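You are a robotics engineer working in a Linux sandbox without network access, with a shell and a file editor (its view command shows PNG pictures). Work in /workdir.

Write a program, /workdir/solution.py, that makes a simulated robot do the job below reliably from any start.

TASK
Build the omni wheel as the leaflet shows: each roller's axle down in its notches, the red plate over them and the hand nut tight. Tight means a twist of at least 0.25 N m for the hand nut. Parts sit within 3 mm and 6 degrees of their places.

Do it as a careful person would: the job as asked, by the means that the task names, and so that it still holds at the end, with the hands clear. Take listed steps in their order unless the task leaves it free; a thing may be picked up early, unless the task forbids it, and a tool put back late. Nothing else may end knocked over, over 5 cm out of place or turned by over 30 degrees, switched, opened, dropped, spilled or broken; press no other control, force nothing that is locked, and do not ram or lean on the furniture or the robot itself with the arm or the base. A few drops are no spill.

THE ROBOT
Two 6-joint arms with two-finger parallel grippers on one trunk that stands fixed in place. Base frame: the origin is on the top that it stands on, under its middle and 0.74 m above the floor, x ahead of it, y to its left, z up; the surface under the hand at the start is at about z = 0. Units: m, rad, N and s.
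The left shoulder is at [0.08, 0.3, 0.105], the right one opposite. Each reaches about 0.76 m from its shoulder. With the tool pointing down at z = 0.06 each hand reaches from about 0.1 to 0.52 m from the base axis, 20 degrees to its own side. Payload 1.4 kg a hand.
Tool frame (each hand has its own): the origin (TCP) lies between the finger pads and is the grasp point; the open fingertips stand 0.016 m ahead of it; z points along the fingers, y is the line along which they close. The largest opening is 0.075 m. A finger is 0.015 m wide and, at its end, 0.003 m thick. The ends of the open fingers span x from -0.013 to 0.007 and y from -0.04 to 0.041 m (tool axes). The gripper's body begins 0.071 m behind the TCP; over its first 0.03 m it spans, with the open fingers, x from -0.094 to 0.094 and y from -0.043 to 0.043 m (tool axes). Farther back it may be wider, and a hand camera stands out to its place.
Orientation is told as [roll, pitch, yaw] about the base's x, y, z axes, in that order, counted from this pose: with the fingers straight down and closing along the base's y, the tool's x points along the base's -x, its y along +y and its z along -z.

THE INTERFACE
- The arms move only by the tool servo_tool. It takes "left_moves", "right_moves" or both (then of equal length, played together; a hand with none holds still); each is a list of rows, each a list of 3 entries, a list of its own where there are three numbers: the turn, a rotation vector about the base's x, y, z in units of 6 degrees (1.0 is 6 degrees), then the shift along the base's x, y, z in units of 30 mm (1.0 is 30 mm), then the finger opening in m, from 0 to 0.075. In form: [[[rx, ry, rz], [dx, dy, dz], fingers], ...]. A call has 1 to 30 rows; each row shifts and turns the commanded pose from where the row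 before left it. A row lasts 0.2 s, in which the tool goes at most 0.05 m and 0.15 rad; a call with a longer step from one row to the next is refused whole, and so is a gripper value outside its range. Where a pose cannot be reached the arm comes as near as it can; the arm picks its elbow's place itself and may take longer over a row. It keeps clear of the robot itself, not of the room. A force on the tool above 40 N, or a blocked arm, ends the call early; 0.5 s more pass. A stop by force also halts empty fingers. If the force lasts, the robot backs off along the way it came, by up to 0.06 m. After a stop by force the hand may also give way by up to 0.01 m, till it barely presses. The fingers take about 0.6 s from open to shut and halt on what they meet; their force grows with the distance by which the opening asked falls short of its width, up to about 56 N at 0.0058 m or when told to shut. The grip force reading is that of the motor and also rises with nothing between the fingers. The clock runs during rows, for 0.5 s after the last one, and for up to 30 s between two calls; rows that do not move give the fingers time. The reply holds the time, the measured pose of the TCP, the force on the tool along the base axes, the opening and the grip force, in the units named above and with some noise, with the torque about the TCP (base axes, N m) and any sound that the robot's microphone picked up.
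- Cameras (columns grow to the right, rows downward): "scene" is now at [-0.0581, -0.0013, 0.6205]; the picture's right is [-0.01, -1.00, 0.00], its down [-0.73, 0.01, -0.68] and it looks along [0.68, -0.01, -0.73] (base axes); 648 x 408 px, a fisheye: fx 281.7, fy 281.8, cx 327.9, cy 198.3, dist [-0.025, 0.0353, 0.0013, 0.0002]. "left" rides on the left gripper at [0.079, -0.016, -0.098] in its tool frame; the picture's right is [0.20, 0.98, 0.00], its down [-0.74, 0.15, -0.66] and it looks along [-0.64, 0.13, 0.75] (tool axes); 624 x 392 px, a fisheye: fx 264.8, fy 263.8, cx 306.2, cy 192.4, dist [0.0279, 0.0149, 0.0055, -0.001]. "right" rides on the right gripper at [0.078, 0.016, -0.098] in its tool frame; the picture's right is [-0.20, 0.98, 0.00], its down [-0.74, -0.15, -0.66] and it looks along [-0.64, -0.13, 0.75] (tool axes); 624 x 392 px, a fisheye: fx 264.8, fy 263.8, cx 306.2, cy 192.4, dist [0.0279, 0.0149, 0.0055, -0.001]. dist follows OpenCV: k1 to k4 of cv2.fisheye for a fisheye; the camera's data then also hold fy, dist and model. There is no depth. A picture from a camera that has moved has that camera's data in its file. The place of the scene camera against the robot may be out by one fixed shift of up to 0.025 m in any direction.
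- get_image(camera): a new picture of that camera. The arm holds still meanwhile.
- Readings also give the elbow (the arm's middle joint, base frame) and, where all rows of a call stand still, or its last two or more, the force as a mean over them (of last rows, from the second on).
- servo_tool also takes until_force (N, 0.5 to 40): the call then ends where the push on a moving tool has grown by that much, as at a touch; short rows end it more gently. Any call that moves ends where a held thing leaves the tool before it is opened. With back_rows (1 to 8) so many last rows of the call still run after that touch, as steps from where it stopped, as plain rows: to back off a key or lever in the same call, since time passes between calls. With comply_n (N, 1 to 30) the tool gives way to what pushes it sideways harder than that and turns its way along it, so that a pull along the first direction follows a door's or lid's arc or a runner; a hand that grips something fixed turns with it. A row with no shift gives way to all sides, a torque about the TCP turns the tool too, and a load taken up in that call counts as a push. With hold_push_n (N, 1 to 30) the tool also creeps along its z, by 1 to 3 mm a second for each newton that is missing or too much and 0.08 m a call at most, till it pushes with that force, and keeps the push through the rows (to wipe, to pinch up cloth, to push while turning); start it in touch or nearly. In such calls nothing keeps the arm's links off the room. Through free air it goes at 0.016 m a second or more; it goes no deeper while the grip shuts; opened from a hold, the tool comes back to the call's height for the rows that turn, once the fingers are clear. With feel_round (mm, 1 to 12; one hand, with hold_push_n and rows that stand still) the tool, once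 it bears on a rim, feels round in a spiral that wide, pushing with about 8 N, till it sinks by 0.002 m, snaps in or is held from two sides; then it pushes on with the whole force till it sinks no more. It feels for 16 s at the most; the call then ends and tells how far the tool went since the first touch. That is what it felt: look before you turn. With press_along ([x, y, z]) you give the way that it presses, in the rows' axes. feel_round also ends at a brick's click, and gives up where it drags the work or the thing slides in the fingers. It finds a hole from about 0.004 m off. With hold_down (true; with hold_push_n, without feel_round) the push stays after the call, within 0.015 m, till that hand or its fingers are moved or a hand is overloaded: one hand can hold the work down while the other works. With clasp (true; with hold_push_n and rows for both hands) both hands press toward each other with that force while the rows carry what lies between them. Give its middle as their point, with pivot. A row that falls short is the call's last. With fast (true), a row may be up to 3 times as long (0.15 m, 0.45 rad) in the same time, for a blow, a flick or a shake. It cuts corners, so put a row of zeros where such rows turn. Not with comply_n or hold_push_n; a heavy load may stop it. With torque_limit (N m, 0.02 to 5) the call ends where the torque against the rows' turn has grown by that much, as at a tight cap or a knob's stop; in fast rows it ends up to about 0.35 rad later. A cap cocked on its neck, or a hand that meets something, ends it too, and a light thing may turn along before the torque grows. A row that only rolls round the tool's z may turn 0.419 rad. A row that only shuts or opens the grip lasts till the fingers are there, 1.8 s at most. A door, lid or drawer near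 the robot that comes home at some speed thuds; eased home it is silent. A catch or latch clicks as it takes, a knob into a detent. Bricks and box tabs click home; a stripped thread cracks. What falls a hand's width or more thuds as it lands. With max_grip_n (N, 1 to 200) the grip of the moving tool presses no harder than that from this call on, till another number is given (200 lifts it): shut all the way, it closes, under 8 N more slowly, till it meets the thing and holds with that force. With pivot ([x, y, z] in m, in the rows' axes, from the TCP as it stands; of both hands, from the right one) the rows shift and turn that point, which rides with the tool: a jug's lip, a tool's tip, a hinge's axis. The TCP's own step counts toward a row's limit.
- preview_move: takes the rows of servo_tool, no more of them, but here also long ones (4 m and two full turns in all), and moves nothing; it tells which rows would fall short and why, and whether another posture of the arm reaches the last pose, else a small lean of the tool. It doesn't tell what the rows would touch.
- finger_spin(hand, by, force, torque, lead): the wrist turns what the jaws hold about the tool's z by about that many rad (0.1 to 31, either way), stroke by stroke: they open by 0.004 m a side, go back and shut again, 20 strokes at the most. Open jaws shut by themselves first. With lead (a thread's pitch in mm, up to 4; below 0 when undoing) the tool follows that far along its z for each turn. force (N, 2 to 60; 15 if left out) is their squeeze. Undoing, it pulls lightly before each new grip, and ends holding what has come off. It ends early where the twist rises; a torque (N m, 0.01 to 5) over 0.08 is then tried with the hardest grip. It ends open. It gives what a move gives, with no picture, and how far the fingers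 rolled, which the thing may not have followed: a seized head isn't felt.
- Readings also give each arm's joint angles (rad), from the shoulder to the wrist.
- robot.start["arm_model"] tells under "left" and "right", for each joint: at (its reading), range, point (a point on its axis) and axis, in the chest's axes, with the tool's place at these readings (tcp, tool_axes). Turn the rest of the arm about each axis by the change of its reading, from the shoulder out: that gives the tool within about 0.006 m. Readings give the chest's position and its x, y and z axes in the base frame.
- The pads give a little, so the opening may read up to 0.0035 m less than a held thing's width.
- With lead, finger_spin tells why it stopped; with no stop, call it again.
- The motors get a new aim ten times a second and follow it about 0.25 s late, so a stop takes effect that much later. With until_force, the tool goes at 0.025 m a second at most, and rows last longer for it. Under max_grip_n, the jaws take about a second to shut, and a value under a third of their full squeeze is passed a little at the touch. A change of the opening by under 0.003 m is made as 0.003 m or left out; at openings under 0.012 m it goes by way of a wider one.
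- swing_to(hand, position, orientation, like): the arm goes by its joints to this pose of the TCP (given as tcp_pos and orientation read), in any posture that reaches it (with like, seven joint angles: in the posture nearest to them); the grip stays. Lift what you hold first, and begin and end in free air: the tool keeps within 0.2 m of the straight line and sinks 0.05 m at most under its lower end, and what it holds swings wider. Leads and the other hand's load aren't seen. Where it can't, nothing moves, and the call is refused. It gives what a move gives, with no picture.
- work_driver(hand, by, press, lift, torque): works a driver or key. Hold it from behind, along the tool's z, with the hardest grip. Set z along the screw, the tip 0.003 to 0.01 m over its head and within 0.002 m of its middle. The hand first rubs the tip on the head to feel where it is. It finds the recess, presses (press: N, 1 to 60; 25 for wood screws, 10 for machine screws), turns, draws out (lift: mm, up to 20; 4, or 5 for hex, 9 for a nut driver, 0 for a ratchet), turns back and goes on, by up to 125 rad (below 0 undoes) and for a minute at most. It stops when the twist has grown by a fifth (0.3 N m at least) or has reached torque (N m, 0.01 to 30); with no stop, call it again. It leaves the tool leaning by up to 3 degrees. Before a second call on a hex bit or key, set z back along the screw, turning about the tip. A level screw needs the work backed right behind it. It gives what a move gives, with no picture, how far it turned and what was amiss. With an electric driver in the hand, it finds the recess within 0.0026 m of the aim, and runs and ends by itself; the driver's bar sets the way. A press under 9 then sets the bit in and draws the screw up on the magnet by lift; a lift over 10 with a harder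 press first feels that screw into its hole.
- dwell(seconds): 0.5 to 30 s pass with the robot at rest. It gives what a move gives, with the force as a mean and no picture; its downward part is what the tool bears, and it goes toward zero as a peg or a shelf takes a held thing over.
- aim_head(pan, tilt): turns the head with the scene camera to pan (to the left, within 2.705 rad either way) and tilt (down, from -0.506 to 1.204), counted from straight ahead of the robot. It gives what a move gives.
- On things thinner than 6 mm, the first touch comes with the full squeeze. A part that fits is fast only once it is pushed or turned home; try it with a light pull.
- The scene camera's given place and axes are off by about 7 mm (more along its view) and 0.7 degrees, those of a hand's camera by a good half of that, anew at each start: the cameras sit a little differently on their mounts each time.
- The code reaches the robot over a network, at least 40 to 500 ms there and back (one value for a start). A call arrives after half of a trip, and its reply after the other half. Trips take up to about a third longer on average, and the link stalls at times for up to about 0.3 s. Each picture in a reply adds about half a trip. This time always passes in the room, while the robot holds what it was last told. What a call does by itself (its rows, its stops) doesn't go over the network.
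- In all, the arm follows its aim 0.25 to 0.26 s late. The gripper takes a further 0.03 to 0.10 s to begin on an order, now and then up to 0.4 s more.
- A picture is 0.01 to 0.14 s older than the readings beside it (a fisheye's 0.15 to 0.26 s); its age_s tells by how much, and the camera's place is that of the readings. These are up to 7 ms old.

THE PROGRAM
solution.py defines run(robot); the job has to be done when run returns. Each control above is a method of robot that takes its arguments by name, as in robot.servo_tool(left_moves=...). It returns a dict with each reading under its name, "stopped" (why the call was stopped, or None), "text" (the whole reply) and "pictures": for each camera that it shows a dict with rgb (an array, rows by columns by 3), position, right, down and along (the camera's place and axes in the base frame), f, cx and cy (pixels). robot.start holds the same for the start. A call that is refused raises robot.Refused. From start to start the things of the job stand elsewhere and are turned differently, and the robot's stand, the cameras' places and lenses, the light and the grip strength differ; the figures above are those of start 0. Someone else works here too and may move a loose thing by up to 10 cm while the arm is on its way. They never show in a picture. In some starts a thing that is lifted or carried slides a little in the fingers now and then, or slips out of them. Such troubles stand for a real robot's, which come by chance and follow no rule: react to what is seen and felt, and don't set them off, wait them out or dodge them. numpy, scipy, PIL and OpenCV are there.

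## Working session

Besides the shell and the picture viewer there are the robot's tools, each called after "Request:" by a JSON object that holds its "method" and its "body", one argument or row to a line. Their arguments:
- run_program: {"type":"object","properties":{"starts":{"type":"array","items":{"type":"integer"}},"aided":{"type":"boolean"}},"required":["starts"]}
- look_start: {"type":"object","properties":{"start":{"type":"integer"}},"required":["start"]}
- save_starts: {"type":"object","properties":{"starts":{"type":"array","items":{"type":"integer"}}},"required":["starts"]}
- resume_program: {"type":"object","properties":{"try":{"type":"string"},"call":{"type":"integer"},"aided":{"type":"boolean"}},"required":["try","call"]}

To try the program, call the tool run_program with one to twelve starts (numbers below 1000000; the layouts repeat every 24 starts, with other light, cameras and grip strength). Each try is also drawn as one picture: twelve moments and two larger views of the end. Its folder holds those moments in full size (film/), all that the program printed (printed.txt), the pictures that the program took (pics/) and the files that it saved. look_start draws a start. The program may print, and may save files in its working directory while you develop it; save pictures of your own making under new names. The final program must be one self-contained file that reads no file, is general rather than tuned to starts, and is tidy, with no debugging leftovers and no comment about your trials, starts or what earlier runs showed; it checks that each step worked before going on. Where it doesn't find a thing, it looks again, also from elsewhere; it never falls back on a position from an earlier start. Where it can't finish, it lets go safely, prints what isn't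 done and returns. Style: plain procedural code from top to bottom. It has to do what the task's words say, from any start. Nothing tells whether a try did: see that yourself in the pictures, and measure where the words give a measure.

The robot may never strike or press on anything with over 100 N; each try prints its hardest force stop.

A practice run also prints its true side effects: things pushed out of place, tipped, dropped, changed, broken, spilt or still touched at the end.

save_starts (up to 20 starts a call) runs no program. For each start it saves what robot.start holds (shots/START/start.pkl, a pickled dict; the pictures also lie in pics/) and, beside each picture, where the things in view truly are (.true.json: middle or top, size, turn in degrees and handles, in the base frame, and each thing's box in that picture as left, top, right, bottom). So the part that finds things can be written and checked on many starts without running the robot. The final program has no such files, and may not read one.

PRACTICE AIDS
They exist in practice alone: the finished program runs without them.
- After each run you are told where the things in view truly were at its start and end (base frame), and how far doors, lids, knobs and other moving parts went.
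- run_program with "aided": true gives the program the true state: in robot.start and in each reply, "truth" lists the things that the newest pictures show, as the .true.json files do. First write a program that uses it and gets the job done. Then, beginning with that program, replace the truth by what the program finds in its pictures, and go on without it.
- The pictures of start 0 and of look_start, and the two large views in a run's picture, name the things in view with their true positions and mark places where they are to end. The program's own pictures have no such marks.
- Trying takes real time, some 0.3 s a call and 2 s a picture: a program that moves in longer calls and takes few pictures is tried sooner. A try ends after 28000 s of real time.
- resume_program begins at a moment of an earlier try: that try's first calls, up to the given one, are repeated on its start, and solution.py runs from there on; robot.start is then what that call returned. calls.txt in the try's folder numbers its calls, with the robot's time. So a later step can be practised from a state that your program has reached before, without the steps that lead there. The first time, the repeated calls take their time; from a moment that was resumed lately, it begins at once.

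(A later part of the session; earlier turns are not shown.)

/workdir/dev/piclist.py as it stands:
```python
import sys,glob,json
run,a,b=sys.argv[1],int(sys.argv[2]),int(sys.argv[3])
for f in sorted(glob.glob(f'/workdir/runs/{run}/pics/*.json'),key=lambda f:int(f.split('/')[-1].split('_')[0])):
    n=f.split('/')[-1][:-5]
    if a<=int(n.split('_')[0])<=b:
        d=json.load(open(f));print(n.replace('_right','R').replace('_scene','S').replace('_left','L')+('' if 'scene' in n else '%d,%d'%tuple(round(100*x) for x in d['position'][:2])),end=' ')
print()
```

Request:
{"method": "run_program", "body": {
  "starts": [159,149,137,143,150,147,155,140,136,138,139,141]
}}

```text
start 159: the program ran to its end; ended at 1075 s after 538 calls; force stops 0; side effects: none; picture: runs/035_start159/film.png
truly, at the start (base frame, m): omni wheel hub middle [0.39, -0.188, 0.026], turned -17.0 degrees; rubber roller middle [0.297, 0.063, 0.012], turned -20.0 degrees; rubber roller middle [0.043, 0.073, 0.012], turned -9.0 degrees; rubber roller middle [0.126, 0.058, 0.012], turned -103.0 degrees; rubber roller middle [0.076, -0.097, 0.012], turned 128.0 degrees; rubber roller middle [0.222, -0.122, 0.012], turned 154.0 degrees; rubber roller middle [0.586, -0.248, 0.012], turned -12.0 degrees; rubber roller middle [0.413, -0.436, 0.012], turned 115.0 degrees; rubber roller middle [0.297, -0.32, 0.012], turned -123.0 degrees; clamp plate middle [0.691, -0.394, 0.009], turned -109.0 degrees; hand nut middle [0.308, -0.02, 0.009], turned 106.0 degrees; roller rack middle [0.473, -0.326, 0.004], turned -45.0 degrees; leaflet middle [0.6, -0.019, 0.133], turned -51.0 degrees; roller rack middle [0.169, -0.022, 0.004], turned -45.0 degrees
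truly, at the end (base frame, m): omni wheel hub middle [0.404, -0.192, 0.026], turned -157.0 degrees; rubber roller middle [0.382, -0.246, 0.014], turned 158.0 degrees; rubber roller middle [0.35, -0.215, 0.014], turned 113.0 degrees; rubber roller middle [0.457, -0.214, 0.014], turned 68.0 degrees; rubber roller middle [0.35, -0.171, 0.014], turned -112.0 degrees; rubber roller middle [0.457, -0.17, 0.014], turned -67.0 degrees; rubber roller middle [0.426, -0.246, 0.014], turned -157.0 degrees; rubber roller middle [0.381, -0.139, 0.014], turned 23.0 degrees; rubber roller middle [0.426, -0.138, 0.014], turned 157.0 degrees; clamp plate middle [0.404, -0.192, 0.026], turned 113.0 degrees; hand nut middle [0.404, -0.192, 0.044], turned 87.0 degrees; roller rack middle [0.473, -0.326, 0.004], turned -45.0 degrees; roller rack middle [0.169, -0.022, 0.004], turned -45.0 degrees; leaflet middle [0.6, -0.019, 0.133], turned -51.0 degrees
Setback: the roller is not where it was last seen
Setback: the plate has moved
Setback: the right arm was stopped: stopped in row 8 (right hand): the held thing left the tool; the commanded pose is now the measured one
Setback: the fingers don't get down beside the plate
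The wheel is built; the nut took 0.46 N m.

start 149: the program ran to its end; ended at 896 s after 465 calls; force stops 0; side effects: none; picture: runs/035_start149/film.png
truly, at the start (base frame, m): omni wheel hub middle [0.308, -0.277, 0.026], turned -56.0 degrees; rubber roller middle [0.486, -0.203, 0.012], turned -168.0 degrees; rubber roller middle [0.379, -0.119, 0.012], turned -126.0 degrees; rubber roller middle [0.115, -0.02, 0.012], turned -169.0 degrees; rubber roller middle [0.393, -0.201, 0.012], turned -96.0 degrees; rubber roller middle [0.417, -0.434, 0.012], turned -106.0 degrees; rubber roller middle [0.585, -0.278, 0.012], turned -65.0 degrees; rubber roller middle [0.777, -0.349, 0.012], turned -167.0 degrees; rubber roller middle [0.521, -0.509, 0.012], turned -134.0 degrees; clamp plate middle [0.626, -0.596, 0.009], turned -49.0 degrees; hand nut middle [0.261, 0.122, 0.009], turned 161.0 degrees; roller rack middle [0.508, -0.361, 0.004], turned -45.0 degrees; leaflet middle [0.626, -0.05, 0.133], turned -37.0 degrees; roller rack middle [0.204, -0.057, 0.004], turned -45.0 degrees
truly, at the end (base frame, m): omni wheel hub middle [0.31, -0.277, 0.026], turned 161.0 degrees; rubber roller middle [0.335, -0.328, 0.014], turned 26.0 degrees; rubber roller middle [0.365, -0.295, 0.014], turned 71.0 degrees; rubber roller middle [0.291, -0.331, 0.014], turned -19.0 degrees; rubber roller middle [0.258, -0.302, 0.014], turned 116.0 degrees; rubber roller middle [0.255, -0.258, 0.014], turned 71.0 degrees; rubber roller middle [0.362, -0.251, 0.014], turned 116.0 degrees; rubber roller middle [0.329, -0.222, 0.014], turned -19.0 degrees; rubber roller middle [0.285, -0.225, 0.014], turned 26.0 degrees; clamp plate middle [0.31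, -0.277, 0.026], turned -109.0 degrees; hand nut middle [0.31, -0.277, 0.044], turned -46.0 degrees; roller rack middle [0.508, -0.361, 0.004], turned -45.0 degrees; roller rack middle [0.204, -0.057, 0.004], turned -45.0 degrees
The wheel is built; the nut took 0.45 N m.

start 137: the program ran to its end; ended at 909 s after 425 calls; force stops 0; side effects: none; picture: runs/035_start137/film.png
truly, at the start (base frame, m): omni wheel hub middle [0.315, -0.218, 0.026], turned -135.0 degrees; rubber roller middle [0.303, 0.021, 0.012], turned 145.0 degrees; rubber roller middle [0.345, -0.075, 0.012], turned -8.0 degrees; rubber roller middle [0.332, -0.355, 0.012], turned -142.0 degrees; rubber roller middle [0.406, -0.304, 0.012], turned -81.0 degrees; rubber roller middle [0.471, -0.243, 0.012], turned -130.0 degrees; rubber roller middle [0.564, -0.567, 0.012], turned -91.0 degrees; rubber roller middle [0.665, -0.632, 0.012], turned 57.0 degrees; rubber roller middle [0.679, -0.448, 0.012], turned -165.0 degrees; clamp plate middle [0.419, -0.601, 0.009], turned 67.0 degrees; hand nut middle [0.217, -0.31, 0.009], turned 91.0 degrees; leaflet middle [0.579, -0.092, 0.133], turned -49.0 degrees; roller rack middle [0.473, -0.397, 0.004], turned -45.0 degrees; roller rack middle [0.169, -0.093, 0.004], turned -45.0 degrees
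truly, at the end (base frame, m): omni wheel hub middle [0.314, -0.214, 0.026], turned 122.0 degrees; rubber roller middle [0.328, -0.158, 0.014], turned -13.0 degrees; rubber roller middle [0.371, -0.228, 0.014], turned -103.0 degrees; rubber roller middle [0.265, -0.245, 0.014], turned 121.0 degrees; rubber roller middle [0.301, -0.271, 0.014], turned 166.0 degrees; rubber roller middle [0.364, -0.184, 0.014], turned 122.0 degrees; rubber roller middle [0.258, -0.201, 0.014], turned 77.0 degrees; rubber roller middle [0.345, -0.264, 0.014], turned -148.0 degrees; rubber roller middle [0.284, -0.165, 0.014], turned 32.0 degrees; clamp plate middle [0.314, -0.214, 0.026], turned 32.0 degrees; hand nut middle [0.314, -0.214, 0.044], turned 6.0 degrees; roller rack middle [0.467, -0.394, 0.004], turned -45.0 degrees; roller rack middle [0.169, -0.093, 0.004], turned -45.0 degrees; leaflet middle [0.579, -0.092, 0.133], turned -49.0 degrees
The wheel is built; the nut took 0.46 N m.

start 143: the program ran to its end; ended at 897 s after 449 calls; force stops 0; side effects: none; picture: runs/035_start143/film.png
truly, at the start (base frame, m): omni wheel hub middle [0.28, -0.268, 0.026], turned 16.0 degrees; rubber roller middle [0.324, 0.167, 0.012], turned 79.0 degrees; rubber roller middle [0.018, 0.132, 0.012], turned 28.0 degrees; rubber roller middle [0.429, -0.133, 0.012], turned 172.0 degrees; rubber roller middle [0.087, -0.141, 0.012], turned -81.0 degrees; rubber roller middle [0.15, -0.179, 0.012], turned 124.0 degrees; rubber roller middle [0.531, -0.233, 0.012], turned 19.0 degrees; rubber roller middle [0.448, -0.518, 0.012], turned -174.0 degrees; rubber roller middle [0.553, -0.337, 0.012], turned 89.0 degrees; clamp plate middle [0.726, -0.452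, 0.009], turned -62.0 degrees; hand nut middle [0.284, -0.052, 0.009], turned -102.0 degrees; roller rack middle [0.432, -0.39, 0.004], turned -28.0 degrees; leaflet middle [0.59, -0.059, 0.133], turned -37.0 degrees; roller rack middle [0.169, -0.022, 0.004], turned -45.0 degrees
truly, at the end (base frame, m): omni wheel hub middle [0.285, -0.273, 0.026], turned -99.0 degrees; rubber roller middle [0.251, -0.226, 0.014], turned -144.0 degrees; rubber roller middle [0.332, -0.238, 0.014], turned -54.0 degrees; rubber roller middle [0.32, -0.32, 0.014], turned 36.0 degrees; rubber roller middle [0.294, -0.215, 0.014], turned 171.0 degrees; rubber roller middle [0.276, -0.33, 0.014], turned -9.0 degrees; rubber roller middle [0.228, -0.264, 0.014], turned -99.0 degrees; rubber roller middle [0.239, -0.307, 0.014], turned 126.0 degrees; rubber roller middle [0.342, -0.281, 0.014], turned -99.0 degrees; clamp plate middle [0.286, -0.273, 0.026], turned 171.0 degrees; hand nut middle [0.285, -0.273, 0.044], turned -82.0 degrees; roller rack middle [0.432, -0.39, 0.004], turned -28.0 degrees; leaflet middle [0.59, -0.059, 0.133], turned -37.0 degrees; roller rack middle [0.169, -0.022, 0.004], turned -45.0 degrees
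The wheel is built; the nut took 0.46 N m.

start 150: the program ran to its end; ended at 1265 s after 537 calls; force stops 0; side effects: none; picture: runs/035_start150/film.png
truly, at the start (base frame, m): omni wheel hub middle [0.365, -0.12, 0.026], turned -45.0 degrees; rubber roller middle [0.184, -0.134, 0.012], turned 27.0 degrees; rubber roller middle [0.296, -0.027, 0.012], turned 17.0 degrees; rubber roller middle [-0.014, 0.216, 0.012], turned 99.0 degrees; rubber roller middle [0.105, 0.069, 0.012], turned 173.0 degrees; rubber roller middle [0.441, -0.225, 0.012], turned -99.0 degrees; rubber roller middle [0.595, -0.332, 0.012], turned 6.0 degrees; rubber roller middle [0.301, -0.331, 0.012], turned -146.0 degrees; rubber roller middle [0.233, -0.184, 0.012], turned -117.0 degrees; clamp plate middle [0.674, -0.438, 0.009], turned 121.0 degrees; hand nut middle [0.224, 0.155, 0.009], turned 124.0 degrees; roller rack middle [0.473, -0.326, 0.004], turned -45.0 degrees; leaflet middle [0.531, 0.063, 0.133], turned -34.0 degrees; roller rack middle [0.169, -0.022, 0.004], turned -45.0 degrees
truly, at the end (base frame, m): omni wheel hub middle [0.372, -0.133, 0.026], turned 111.0 degrees; rubber roller middle [0.426, -0.112, 0.014], turned 111.0 degrees; rubber roller middle [0.348, -0.186, 0.014], turned 156.0 degrees; rubber roller middle [0.395, -0.079, 0.014], turned -24.0 degrees; rubber roller middle [0.318, -0.154, 0.014], turned -69.0 degrees; rubber roller middle [0.319, -0.11, 0.014], turned 66.0 degrees; rubber roller middle [0.351, -0.079, 0.014], turned -159.0 degrees; rubber roller middle [0.425, -0.156, 0.014], turned 66.0 degrees; rubber roller middle [0.393, -0.187, 0.014], turned 21.0 degrees; clamp plate middle [0.372,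 -0.133, 0.026], turned -69.0 degrees; hand nut middle [0.372, -0.133, 0.044], turned -28.0 degrees; roller rack middle [0.473, -0.326, 0.004], turned -45.0 degrees; roller rack middle [0.169, -0.022, 0.004], turned -45.0 degrees; leaflet middle [0.531, 0.063, 0.133], turned -34.0 degrees
Setback: the left arm fell short by 42 mm
Setback: the left arm fell short by 76 mm
Setback: the left arm fell short by 76 mm
Setback: the left arm fell short by 76 mm
Setback: the left arm fell short by 76 mm
Setback: the left arm fell short by 76 mm
Setback: the left arm fell short by 76 mm
Setback: the left arm fell short by 76 mm
Setback: the left arm fell short by 76 mm
Setback: the left arm fell short by 76 mm
Setback: the left arm fell short by 72 mm
Setback: the left arm fell short by 71 mm
Setback: the left arm fell short by 71 mm
Setback: the left arm fell short by 71 mm
Setback: the left arm fell short by 71 mm
Setback: the left arm fell short by 70 mm
Setback: the left arm fell short by 69 mm
Setback: the left arm fell short by 70 mm
The wheel is built; the nut took 0.47 N m.

start 147: the program ran to its end; ended at 1653 s after 782 calls; force stops 0; side effects: none; picture: runs/035_start147/film.png
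truly, at the start (base frame, m): omni wheel hub middle [0.309, -0.296, 0.026], turned 52.0 degrees; rubber roller middle [0.245, -0.133, 0.012], turned -6.0 degrees; rubber roller middle [0.134, -0.14, 0.012], turned -7.0 degrees; rubber roller middle [0.454, -0.139, 0.012], turned -92.0 degrees; rubber roller middle [0.376, -0.106, 0.012], turned -50.0 degrees; rubber roller middle [0.708, -0.264, 0.012], turned -136.0 degrees; rubber roller middle [0.575, -0.363, 0.012], turned -97.0 degrees; rubber roller middle [0.625, -0.276, 0.012], turned -97.0 degrees; rubber roller middle [0.392, -0.197, 0.012], turned -68.0 degrees; clamp plate middle [0.563, -0.578, 0.009], turned -20.0 degrees; hand nut middle [0.038, 0.104, 0.009], turned -61.0 degrees; roller rack middle [0.473, -0.326, 0.004], turned -45.0 degrees; leaflet middle [0.481, 0.097, 0.133], turned -53.0 degrees; roller rack middle [0.169, -0.022, 0.004], turned -45.0 degrees
truly, at the end (base frame, m): omni wheel hub middle [0.314, -0.302, 0.026], turned -139.0 degrees; rubber roller middle [0.309, -0.359, 0.014], turned 175.0 degrees; rubber roller middle [0.27, -0.34, 0.014], turned 131.0 degrees; rubber roller middle [0.351, -0.345, 0.014], turned 41.0 degrees; rubber roller middle [0.276, -0.258, 0.014], turned 40.0 degrees; rubber roller middle [0.358, -0.264, 0.014], turned -50.0 degrees; rubber roller middle [0.318, -0.244, 0.014], turned -5.0 degrees; rubber roller middle [0.371, -0.306, 0.014], turned 85.0 degrees; rubber roller middle [0.256, -0.298, 0.014], turned 85.0 degrees; clamp plate middle [0.314, -0.302, 0.026], turned -139.0 degrees; hand nut middle [0.314, -0.302, 0.044], turned 76.0 degrees; roller rack middle [0.473, -0.326, 0.004], turned -45.0 degrees; roller rack middle [0.169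, -0.022, 0.004], turned -45.0 degrees; leaflet middle [0.481, 0.097, 0.133], turned -53.0 degrees
Setback: the roller is not where it was last seen
Setback: the roller is not where it was last seen
Setback: the nut is not where it was last seen
Setback: the nut is not where it was last seen
Setback: the nut is not where it was last seen
Setback: the nut is not where it was last seen
Setback: the nut is not where it was last seen
Setback: the nut is not where it was last seen
Setback: the nut is not where it was last seen
Setback: the nut is not where it was last seen
Setback: the nut is not where it was last seen
Setback: the nut is not where it was last seen
Setback: the nut is not where it was last seen
The wheel is built; the nut took 0.44 N m.

start 155: the program ran to its end; ended at 961 s after 444 calls; force stops 0; side effects: none; picture: runs/035_start155/film.png
truly, at the start (base frame, m): omni wheel hub middle [0.325, -0.243, 0.026], turned -56.0 degrees; rubber roller middle [0.092, 0.089, 0.012], turned 169.0 degrees; rubber roller middle [0.292, -0.057, 0.012], turned 2.0 degrees; rubber roller middle [0.226, 0.101, 0.012], turned 82.0 degrees; rubber roller middle [0.271, -0.122, 0.012], turned -26.0 degrees; rubber roller middle [0.213, -0.278, 0.012], turned 140.0 degrees; rubber roller middle [0.379, -0.354, 0.012], turned -155.0 degrees; rubber roller middle [0.419, -0.235, 0.012], turned -103.0 degrees; rubber roller middle [0.561, -0.483, 0.012], turned -107.0 degrees; clamp plate middle [0.687, -0.568, 0.009], turned 24.0 degrees; hand nut middle [0.237, 0.002, 0.009], turned 114.0 degrees; roller rack middle [0.491, -0.316, 0.004], turned -49.0 degrees; leaflet middle [0.505, -0.03, 0.133], turned -50.0 degrees; roller rack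 middle [0.169, -0.093, 0.004], turned -45.0 degrees
truly, at the end (base frame, m): omni wheel hub middle [0.337, -0.247, 0.026], turned 110.0 degrees; rubber roller middle [0.282, -0.267, 0.014], turned -70.0 degrees; rubber roller middle [0.361, -0.194, 0.014], turned 155.0 degrees; rubber roller middle [0.312, -0.299, 0.014], turned 154.0 degrees; rubber roller middle [0.357, -0.301, 0.014], turned -160.0 degrees; rubber roller middle [0.392, -0.227, 0.014], turned -70.0 degrees; rubber roller middle [0.317, -0.192, 0.014], turned 19.0 degrees; rubber roller middle [0.284, -0.223, 0.014], turned 65.0 degrees; rubber roller middle [0.39, -0.271, 0.014], turned 65.0 degrees; clamp plate middle [0.337, -0.247, 0.026], turned -160.0 degrees; hand nut middle [0.337, -0.247, 0.044], turned -97.0 degrees; roller rack middle [0.491, -0.316, 0.004], turned -49.0 degrees; roller rack middle [0.169, -0.093, 0.004], turned -45.0 degrees; leaflet middle [0.505, -0.03, 0.133], turned -50.0 degrees
Setback: the roller is not where it was last seen
The wheel is built; the nut took 0.45 N m.

start 140: the program ran to its end; ended at 907 s after 458 calls; force stops 0; side effects: none; picture: runs/035_start140/film.png
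truly, at the start (base frame, m): omni wheel hub middle [0.432, -0.24, 0.026], turned 136.0 degrees; rubber roller middle [0.296, -0.092, 0.012], turned 165.0 degrees; rubber roller middle [0.275, -0.328, 0.012], turned 60.0 degrees; rubber roller middle [0.1, -0.113, 0.017], turned 68.0 degrees; rubber roller middle [0.1, 0.104, 0.012], turned -127.0 degrees; rubber roller middle [0.396, -0.406, 0.012], turned -58.0 degrees; rubber roller middle [0.311, -0.19, 0.012], turned -85.0 degrees; rubber roller middle [0.25, -0.253, 0.012], turned -25.0 degrees; rubber roller middle [0.572, -0.267, 0.012], turned -30.0 degrees; clamp plate middle [0.591, -0.605, 0.009], turned -160.0 degrees; hand nut middle [0.185, 0.01, 0.009], turned 15.0 degrees; roller rack middle [0.507, -0.369, 0.004], turned -46.0 degrees; leaflet middle [0.535, -0.064, 0.133], turned -48.0 degrees; roller rack middle [0.12, -0.127, 0.004], turned -14.0 degrees
truly, at the end (base frame, m): omni wheel hub middle [0.432, -0.255, 0.026], turned -63.0 degrees; rubber roller middle [0.405, -0.204, 0.014], turned 27.0 degrees; rubber roller middle [0.459, -0.306, 0.014], turned -153.0 degrees; rubber roller middle [0.45, -0.2, 0.014], turned 162.0 degrees; rubber roller middle [0.415, -0.31, 0.014], turned -18.0 degrees; rubber roller middle [0.377, -0.238, 0.014], turned 72.0 degrees; rubber roller middle [0.487, -0.272, 0.014], turned 72.0 degrees; rubber roller middle [0.484, -0.229, 0.014], turned 117.0 degrees; rubber roller middle [0.38, -0.282, 0.014], turned 117.0 degrees; clamp plate middle [0.432, -0.255, 0.026], turned 27.0 degrees; hand nut middle [0.432, -0.255, 0.044], turned -105.0 degrees; roller rack middle [0.507, -0.369, 0.004], turned -46.0 degrees; roller rack middle [0.121, -0.128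, 0.004], turned -14.0 degrees; leaflet middle [0.535, -0.064, 0.133], turned -48.0 degrees
The wheel is built; the nut took 0.40 N m.

start 136: the program ran to its end; ended at 1012 s after 417 calls; force stops 0; side effects: none; picture: runs/035_start136/film.png
truly, at the start (base frame, m): omni wheel hub middle [0.356, -0.1, 0.026], turned 139.0 degrees; rubber roller middle [0.32, -0.223, 0.012], turned -112.0 degrees; rubber roller middle [0.255, -0.167, 0.012], turned 117.0 degrees; rubber roller middle [0.072, 0.071, 0.012], turned 23.0 degrees; rubber roller middle [0.457, -0.197, 0.012], turned 134.0 degrees; rubber roller middle [0.357, -0.438, 0.012], turned 168.0 degrees; rubber roller middle [0.458, -0.466, 0.012], turned -108.0 degrees; rubber roller middle [0.265, -0.369, 0.012], turned 18.0 degrees; rubber roller middle [0.519, -0.502, 0.012], turned 141.0 degrees; clamp plate middle [0.631, -0.432, 0.009], turned 71.0 degrees; hand nut middle [0.277, 0.079, 0.009], turned 141.0 degrees; leaflet middle [0.559, -0.03, 0.133], turned -45.0 degrees; roller rack middle [0.169, -0.022, 0.004], turned -45.0 degrees; roller rack middle [0.473, -0.326, 0.004], turned -45.0 degrees
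truly, at the end (base frame, m): omni wheel hub middle [0.366, -0.107, 0.026], turned -28.0 degrees; rubber roller middle [0.422, -0.09, 0.014], turned 107.0 degrees; rubber roller middle [0.393, -0.056, 0.014], turned -28.0 degrees; rubber roller middle [0.311, -0.125, 0.014], turned -73.0 degrees; rubber roller middle [0.339, -0.159, 0.014], turned -28.0 degrees; rubber roller middle [0.349, -0.052, 0.014], turned 17.0 degrees; rubber roller middle [0.315, -0.08, 0.014], turned 62.0 degrees; rubber roller middle [0.417, -0.134, 0.014], turned -118.0 degrees; rubber roller middle [0.383, -0.163, 0.014], turned 17.0 degrees; clamp plate middle [0.366, -0.107, 0.026], turned -28.0 degrees; hand nut middle [0.366, -0.107, 0.044], turned -42.0 degrees; roller rack middle [0.473, -0.326, 0.004], turned -45.0 degrees; roller rack middle [0.169, -0.022, 0.004], turned -45.0 degrees; leaflet middle [0.559, -0.03, 0.133], turned -45.0 degrees
The wheel is built; the nut took 0.42 N m.

start 138: the program ran to its end; ended at 863 s after 417 calls; force stops 0; side effects: none; picture: runs/035_start138/film.png
truly, at the start (base frame, m): omni wheel hub middle [0.332, -0.197, 0.026], turned -46.0 degrees; rubber roller middle [0.089, 0.041, 0.012], turned 172.0 degrees; rubber roller middle [0.368, -0.085, 0.012], turned -149.0 degrees; rubber roller middle [0.201, 0.152, 0.012], turned -39.0 degrees; rubber roller middle [0.402, -0.273, 0.012], turned -38.0 degrees; rubber roller middle [0.224, -0.244, 0.012], turned 87.0 degrees; rubber roller middle [0.625, -0.319, 0.012], turned -117.0 degrees; rubber roller middle [0.253, -0.32, 0.012], turned -122.0 degrees; rubber roller middle [0.326, -0.425, 0.012], turned -130.0 degrees; clamp plate middle [0.726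, -0.392, 0.009], turned 39.0 degrees; hand nut middle [0.281, 0.054, 0.009], turned 50.0 degrees; roller rack middle [0.473, -0.326, 0.004], turned -45.0 degrees; leaflet middle [0.615, -0.03, 0.133], turned -56.0 degrees; roller rack middle [0.169, -0.022, 0.004], turned -45.0 degrees
truly, at the end (base frame, m): omni wheel hub middle [0.336, -0.203, 0.026], turned 152.0 degrees; rubber roller middle [0.363, -0.151, 0.014], turned -29.0 degrees; rubber roller middle [0.387, -0.23, 0.014], turned 62.0 degrees; rubber roller middle [0.28, -0.219, 0.014], turned 106.0 degrees; rubber roller middle [0.319, -0.147, 0.014], turned -164.0 degrees; rubber roller middle [0.391, -0.186, 0.014], turned -74.0 degrees; rubber roller middle [0.352, -0.258, 0.014], turned -164.0 degrees; rubber roller middle [0.285, -0.175, 0.014], turned 61.0 degrees; rubber roller middle [0.308, -0.253, 0.014], turned 151.0 degrees; clamp plate middle [0.336, -0.203, 0.026], turned -118.0 degrees; hand nut middle [0.336, -0.203, 0.044], turned 5.0 degrees; roller rack middle [0.473, -0.326, 0.004], turned -45.0 degrees; roller rack middle [0.169, -0.022, 0.004], turned -45.0 degrees
The wheel is built; the nut took 0.42 N m.

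start 139: the program ran to its end; ended at 1021 s after 476 calls; force stops 0; side effects: none; picture: runs/035_start139/film.png
truly, at the start (base frame, m): omni wheel hub middle [0.36, -0.114, 0.026], turned -126.0 degrees; rubber roller middle [0.232, 0.069, 0.012], turned -18.0 degrees; rubber roller middle [0.189, 0.176, 0.012], turned 22.0 degrees; rubber roller middle [0.326, 0.119, 0.012], turned -115.0 degrees; rubber roller middle [0.393, -0.286, 0.012], turned 107.0 degrees; rubber roller middle [0.462, -0.19, 0.012], turned 20.0 degrees; rubber roller middle [0.289, -0.207, 0.012], turned -179.0 degrees; rubber roller middle [0.445, -0.504, 0.012], turned -149.0 degrees; rubber roller middle [0.339, -0.36, 0.012], turned -159.0 degrees; clamp plate middle [0.681, -0.467, 0.009], turned 8.0 degrees; hand nut middle [0.275, 0.045, 0.009], turned 102.0 degrees; roller rack middle [0.508, -0.361, 0.004], turned -45.0 degrees; roller rack middle [0.157, -0.081, 0.004], turned -19.0 degrees; leaflet middle [0.649, -0.043, 0.133], turned -43.0 degrees
truly, at the end (base frame, m): omni wheel hub middle [0.353, -0.11, 0.026], turned 113.0 degrees; rubber roller middle [0.331, -0.164, 0.014], turned 158.0 degrees; rubber roller middle [0.299, -0.089, 0.014], turned -112.0 degrees; rubber roller middle [0.406, -0.132, 0.014], turned 68.0 degrees; rubber roller middle [0.375, -0.164, 0.014], turned 23.0 degrees; rubber roller middle [0.299, -0.133, 0.014], turned -67.0 degrees; rubber roller middle [0.33, -0.057, 0.014], turned 23.0 degrees; rubber roller middle [0.406, -0.088, 0.014], turned 113.0 degrees; rubber roller middle [0.375, -0.056, 0.014], turned 157.0 degrees; clamp plate middle [0.353, -0.11, 0.026], turned -67.0 degrees; hand nut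 middle [0.353, -0.11, 0.044], turned -63.0 degrees; roller rack middle [0.508, -0.361, 0.004], turned -45.0 degrees; roller rack middle [0.157, -0.081, 0.004], turned -19.0 degrees; leaflet middle [0.649, -0.043, 0.133], turned -43.0 degrees
Setback: the right arm was stopped: stopped in row 10 (right hand): the held thing left the tool; the commanded pose is now the measured one
Setback: the right arm was stopped: stopped in row 11 (right hand): the held thing left the tool; the commanded pose is now the measured one
Setback: the right arm was stopped: stopped in row 11 (right hand): the held thing left the tool; the commanded pose is now the measured one
The wheel is built; the nut took 0.44 N m.

start 141: the program ran to its end; ended at 891 s after 493 calls; force stops 0; side effects: none; picture: runs/035_start141/film.png
truly, at the start (base frame, m): omni wheel hub middle [0.272, -0.078, 0.026], turned 113.0 degrees; rubber roller middle [0.183, 0.246, 0.012], turned -50.0 degrees; rubber roller middle [0.254, 0.226, 0.012], turned 125.0 degrees; rubber roller middle [0.395, 0.154, 0.012], turned -140.0 degrees; rubber roller middle [0.135, 0.032, 0.012], turned 178.0 degrees; rubber roller middle [0.102, -0.111, 0.012], turned 84.0 degrees; rubber roller middle [0.258, -0.22, 0.012], turned 7.0 degrees; rubber roller middle [0.435, -0.323, 0.012], turned 144.0 degrees; rubber roller middle [0.047, -0.11, 0.012], turned 52.0 degrees; clamp plate middle [0.258, -0.548, 0.009], turned -108.0 degrees; hand nut middle [0.323, 0.265, 0.009], turned -149.0 degrees; roller rack middle [0.254, -0.315, 0.004], turned -90.0 degrees; roller rack middle [0.254, 0.115, 0.004], turned -90.0 degrees; leaflet middle [0.574, -0.014, 0.133], turned -103.0 degrees
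truly, at the end (base frame, m): omni wheel hub middle [0.268, -0.081, 0.026], turned -41.0 degrees; rubber roller middle [0.23, -0.125, 0.014], turned 139.0 degrees; rubber roller middle [0.306, -0.037, 0.014], turned -41.0 degrees; rubber roller middle [0.21, -0.085, 0.014], turned 94.0 degrees; rubber roller middle [0.272, -0.139, 0.014], turned 4.0 degrees; rubber roller middle [0.326, -0.077, 0.014], turned -86.0 degrees; rubber roller middle [0.264, -0.023, 0.014], turned -176.0 degrees; rubber roller middle [0.224, -0.043, 0.014], turned 49.0 degrees; rubber roller middle [0.311, -0.119, 0.014], turned -131.0 degrees; clamp plate middle [0.268, -0.081, 0.026], turned 139.0 degrees; hand nut middle [0.268, -0.081, 0.044], turned 166.0 degrees; roller rack middle [0.254, -0.315, 0.004], turned -90.0 degrees; leaflet middle [0.574, -0.014, 0.133], turned -103.0 degrees; roller rack middle [0.254, 0.115, 0.004], turned -90.0 degrees
The wheel is built; the nut took 0.48 N m.
```

```bash
cd /workdir/dev && python piclist.py 035_start150 170 400 | cut -c1-2000; echo; sed -n 215,300p ../runs/035_start150/calls.txt | awk '{printf "%s:%s:%s ", $1,$2,substr($4,1,3)}'
```

```text
174R2,10 176R35,-1 178R35,-1 181R35,-1 185R35,-1 186S 188R47,-34 190R46,-34 192R46,-34 197R46,-33 204S 206R37,-41 208R37,-41 210R37,-41 215R36,-41 217R34,-21 219R34,-21 221R34,-21 223R34,-21 228R34,-21 229S 240L7,20 241L7,20 247L9,21 248L9,21 259L6,21 260L6,21 264L7,21 265L7,21 289S 296S 300R35,-6 304R33,-11 305S 311R4,10 315R4,11 319R5,11 322R28,-17 324R28,-17 326R28,-17 330R28,-17 332R36,-6 336R32,-11 337S 340R53,-44 342R52,-44 344R53,-44 349R52,-43 357S 359R29,-55 361R28,-54 363R28,-54 367R28,-54 368R28,-54 370R29,-17 372R29,-17 373R29,-17 376R29,-17 378R29,-17 380R29,-17 385R39,-17 386S 388R15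,7 390R16,7 394R16,7 400S 

215:427.8:pre 216:428.3:pre 217:428.8:pre 218:429.4:pre 219:429.9:pre 220:430.4:pre 221:430.8:pre 222:431.4:pre 223:434.1:ser 224:434.6:get 225:435.3:get 226:436.0:pre 227:436.6:pre 228:439.2:ser 229:439.7:get 230:440.5:get 231:443.7:ser 232:445.9:ser 233:447.6:ser 234:449.1:ser 235:450.4:ser 236:451.8:ser 237:453.3:ser 238:454.7:ser 239:456.1:ser 240:457.4:ser 241:458.9:ser 242:460.3:ser 243:461.9:ser 244:463.3:ser 245:464.6:ser 246:466.0:ser 247:467.4:ser 248:469.1:ser 249:470.5:ser 250:471.9:ser 251:475.5:ser 252:476.0:get 253:485.9:ser 254:489.0:ser 255:493.0:ser 256:494.6:ser 257:496.2:ser 258:499.2:ser 259:499.8:get 260:509.5:ser 261:512.7:ser 262:516.5:ser 263:517.0:get 264:524.5:ser 265:528.1:ser 266:528.5:get 267:529.4:get 268:531.6:pre 269:532.1:pre 270:532.7:pre 271:533.2:pre 272:540.1:ser 273:540.5:get 274:541.4:pre 275:542.0:pre 276:544.3:ser 277:544.8:get 278:548.1:ser 279:549.7:ser 280:552.7:ser 281:553.3:get 282:558.8:ser 283:559.3:get 284:562.5:ser 285:563.0:get 286:567.6:ser 287:568.1:get 288:570.0:ser 289:571.5:ser 290:574.6:ser 291:575.1:get 292:580.1:ser 293:580.6:get 294:588.1:ser 295:591.9:ser 296:592.4:get 297:593.2:get 298:602.1:ser 299:603.8:ser 300:604.3:get 
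```

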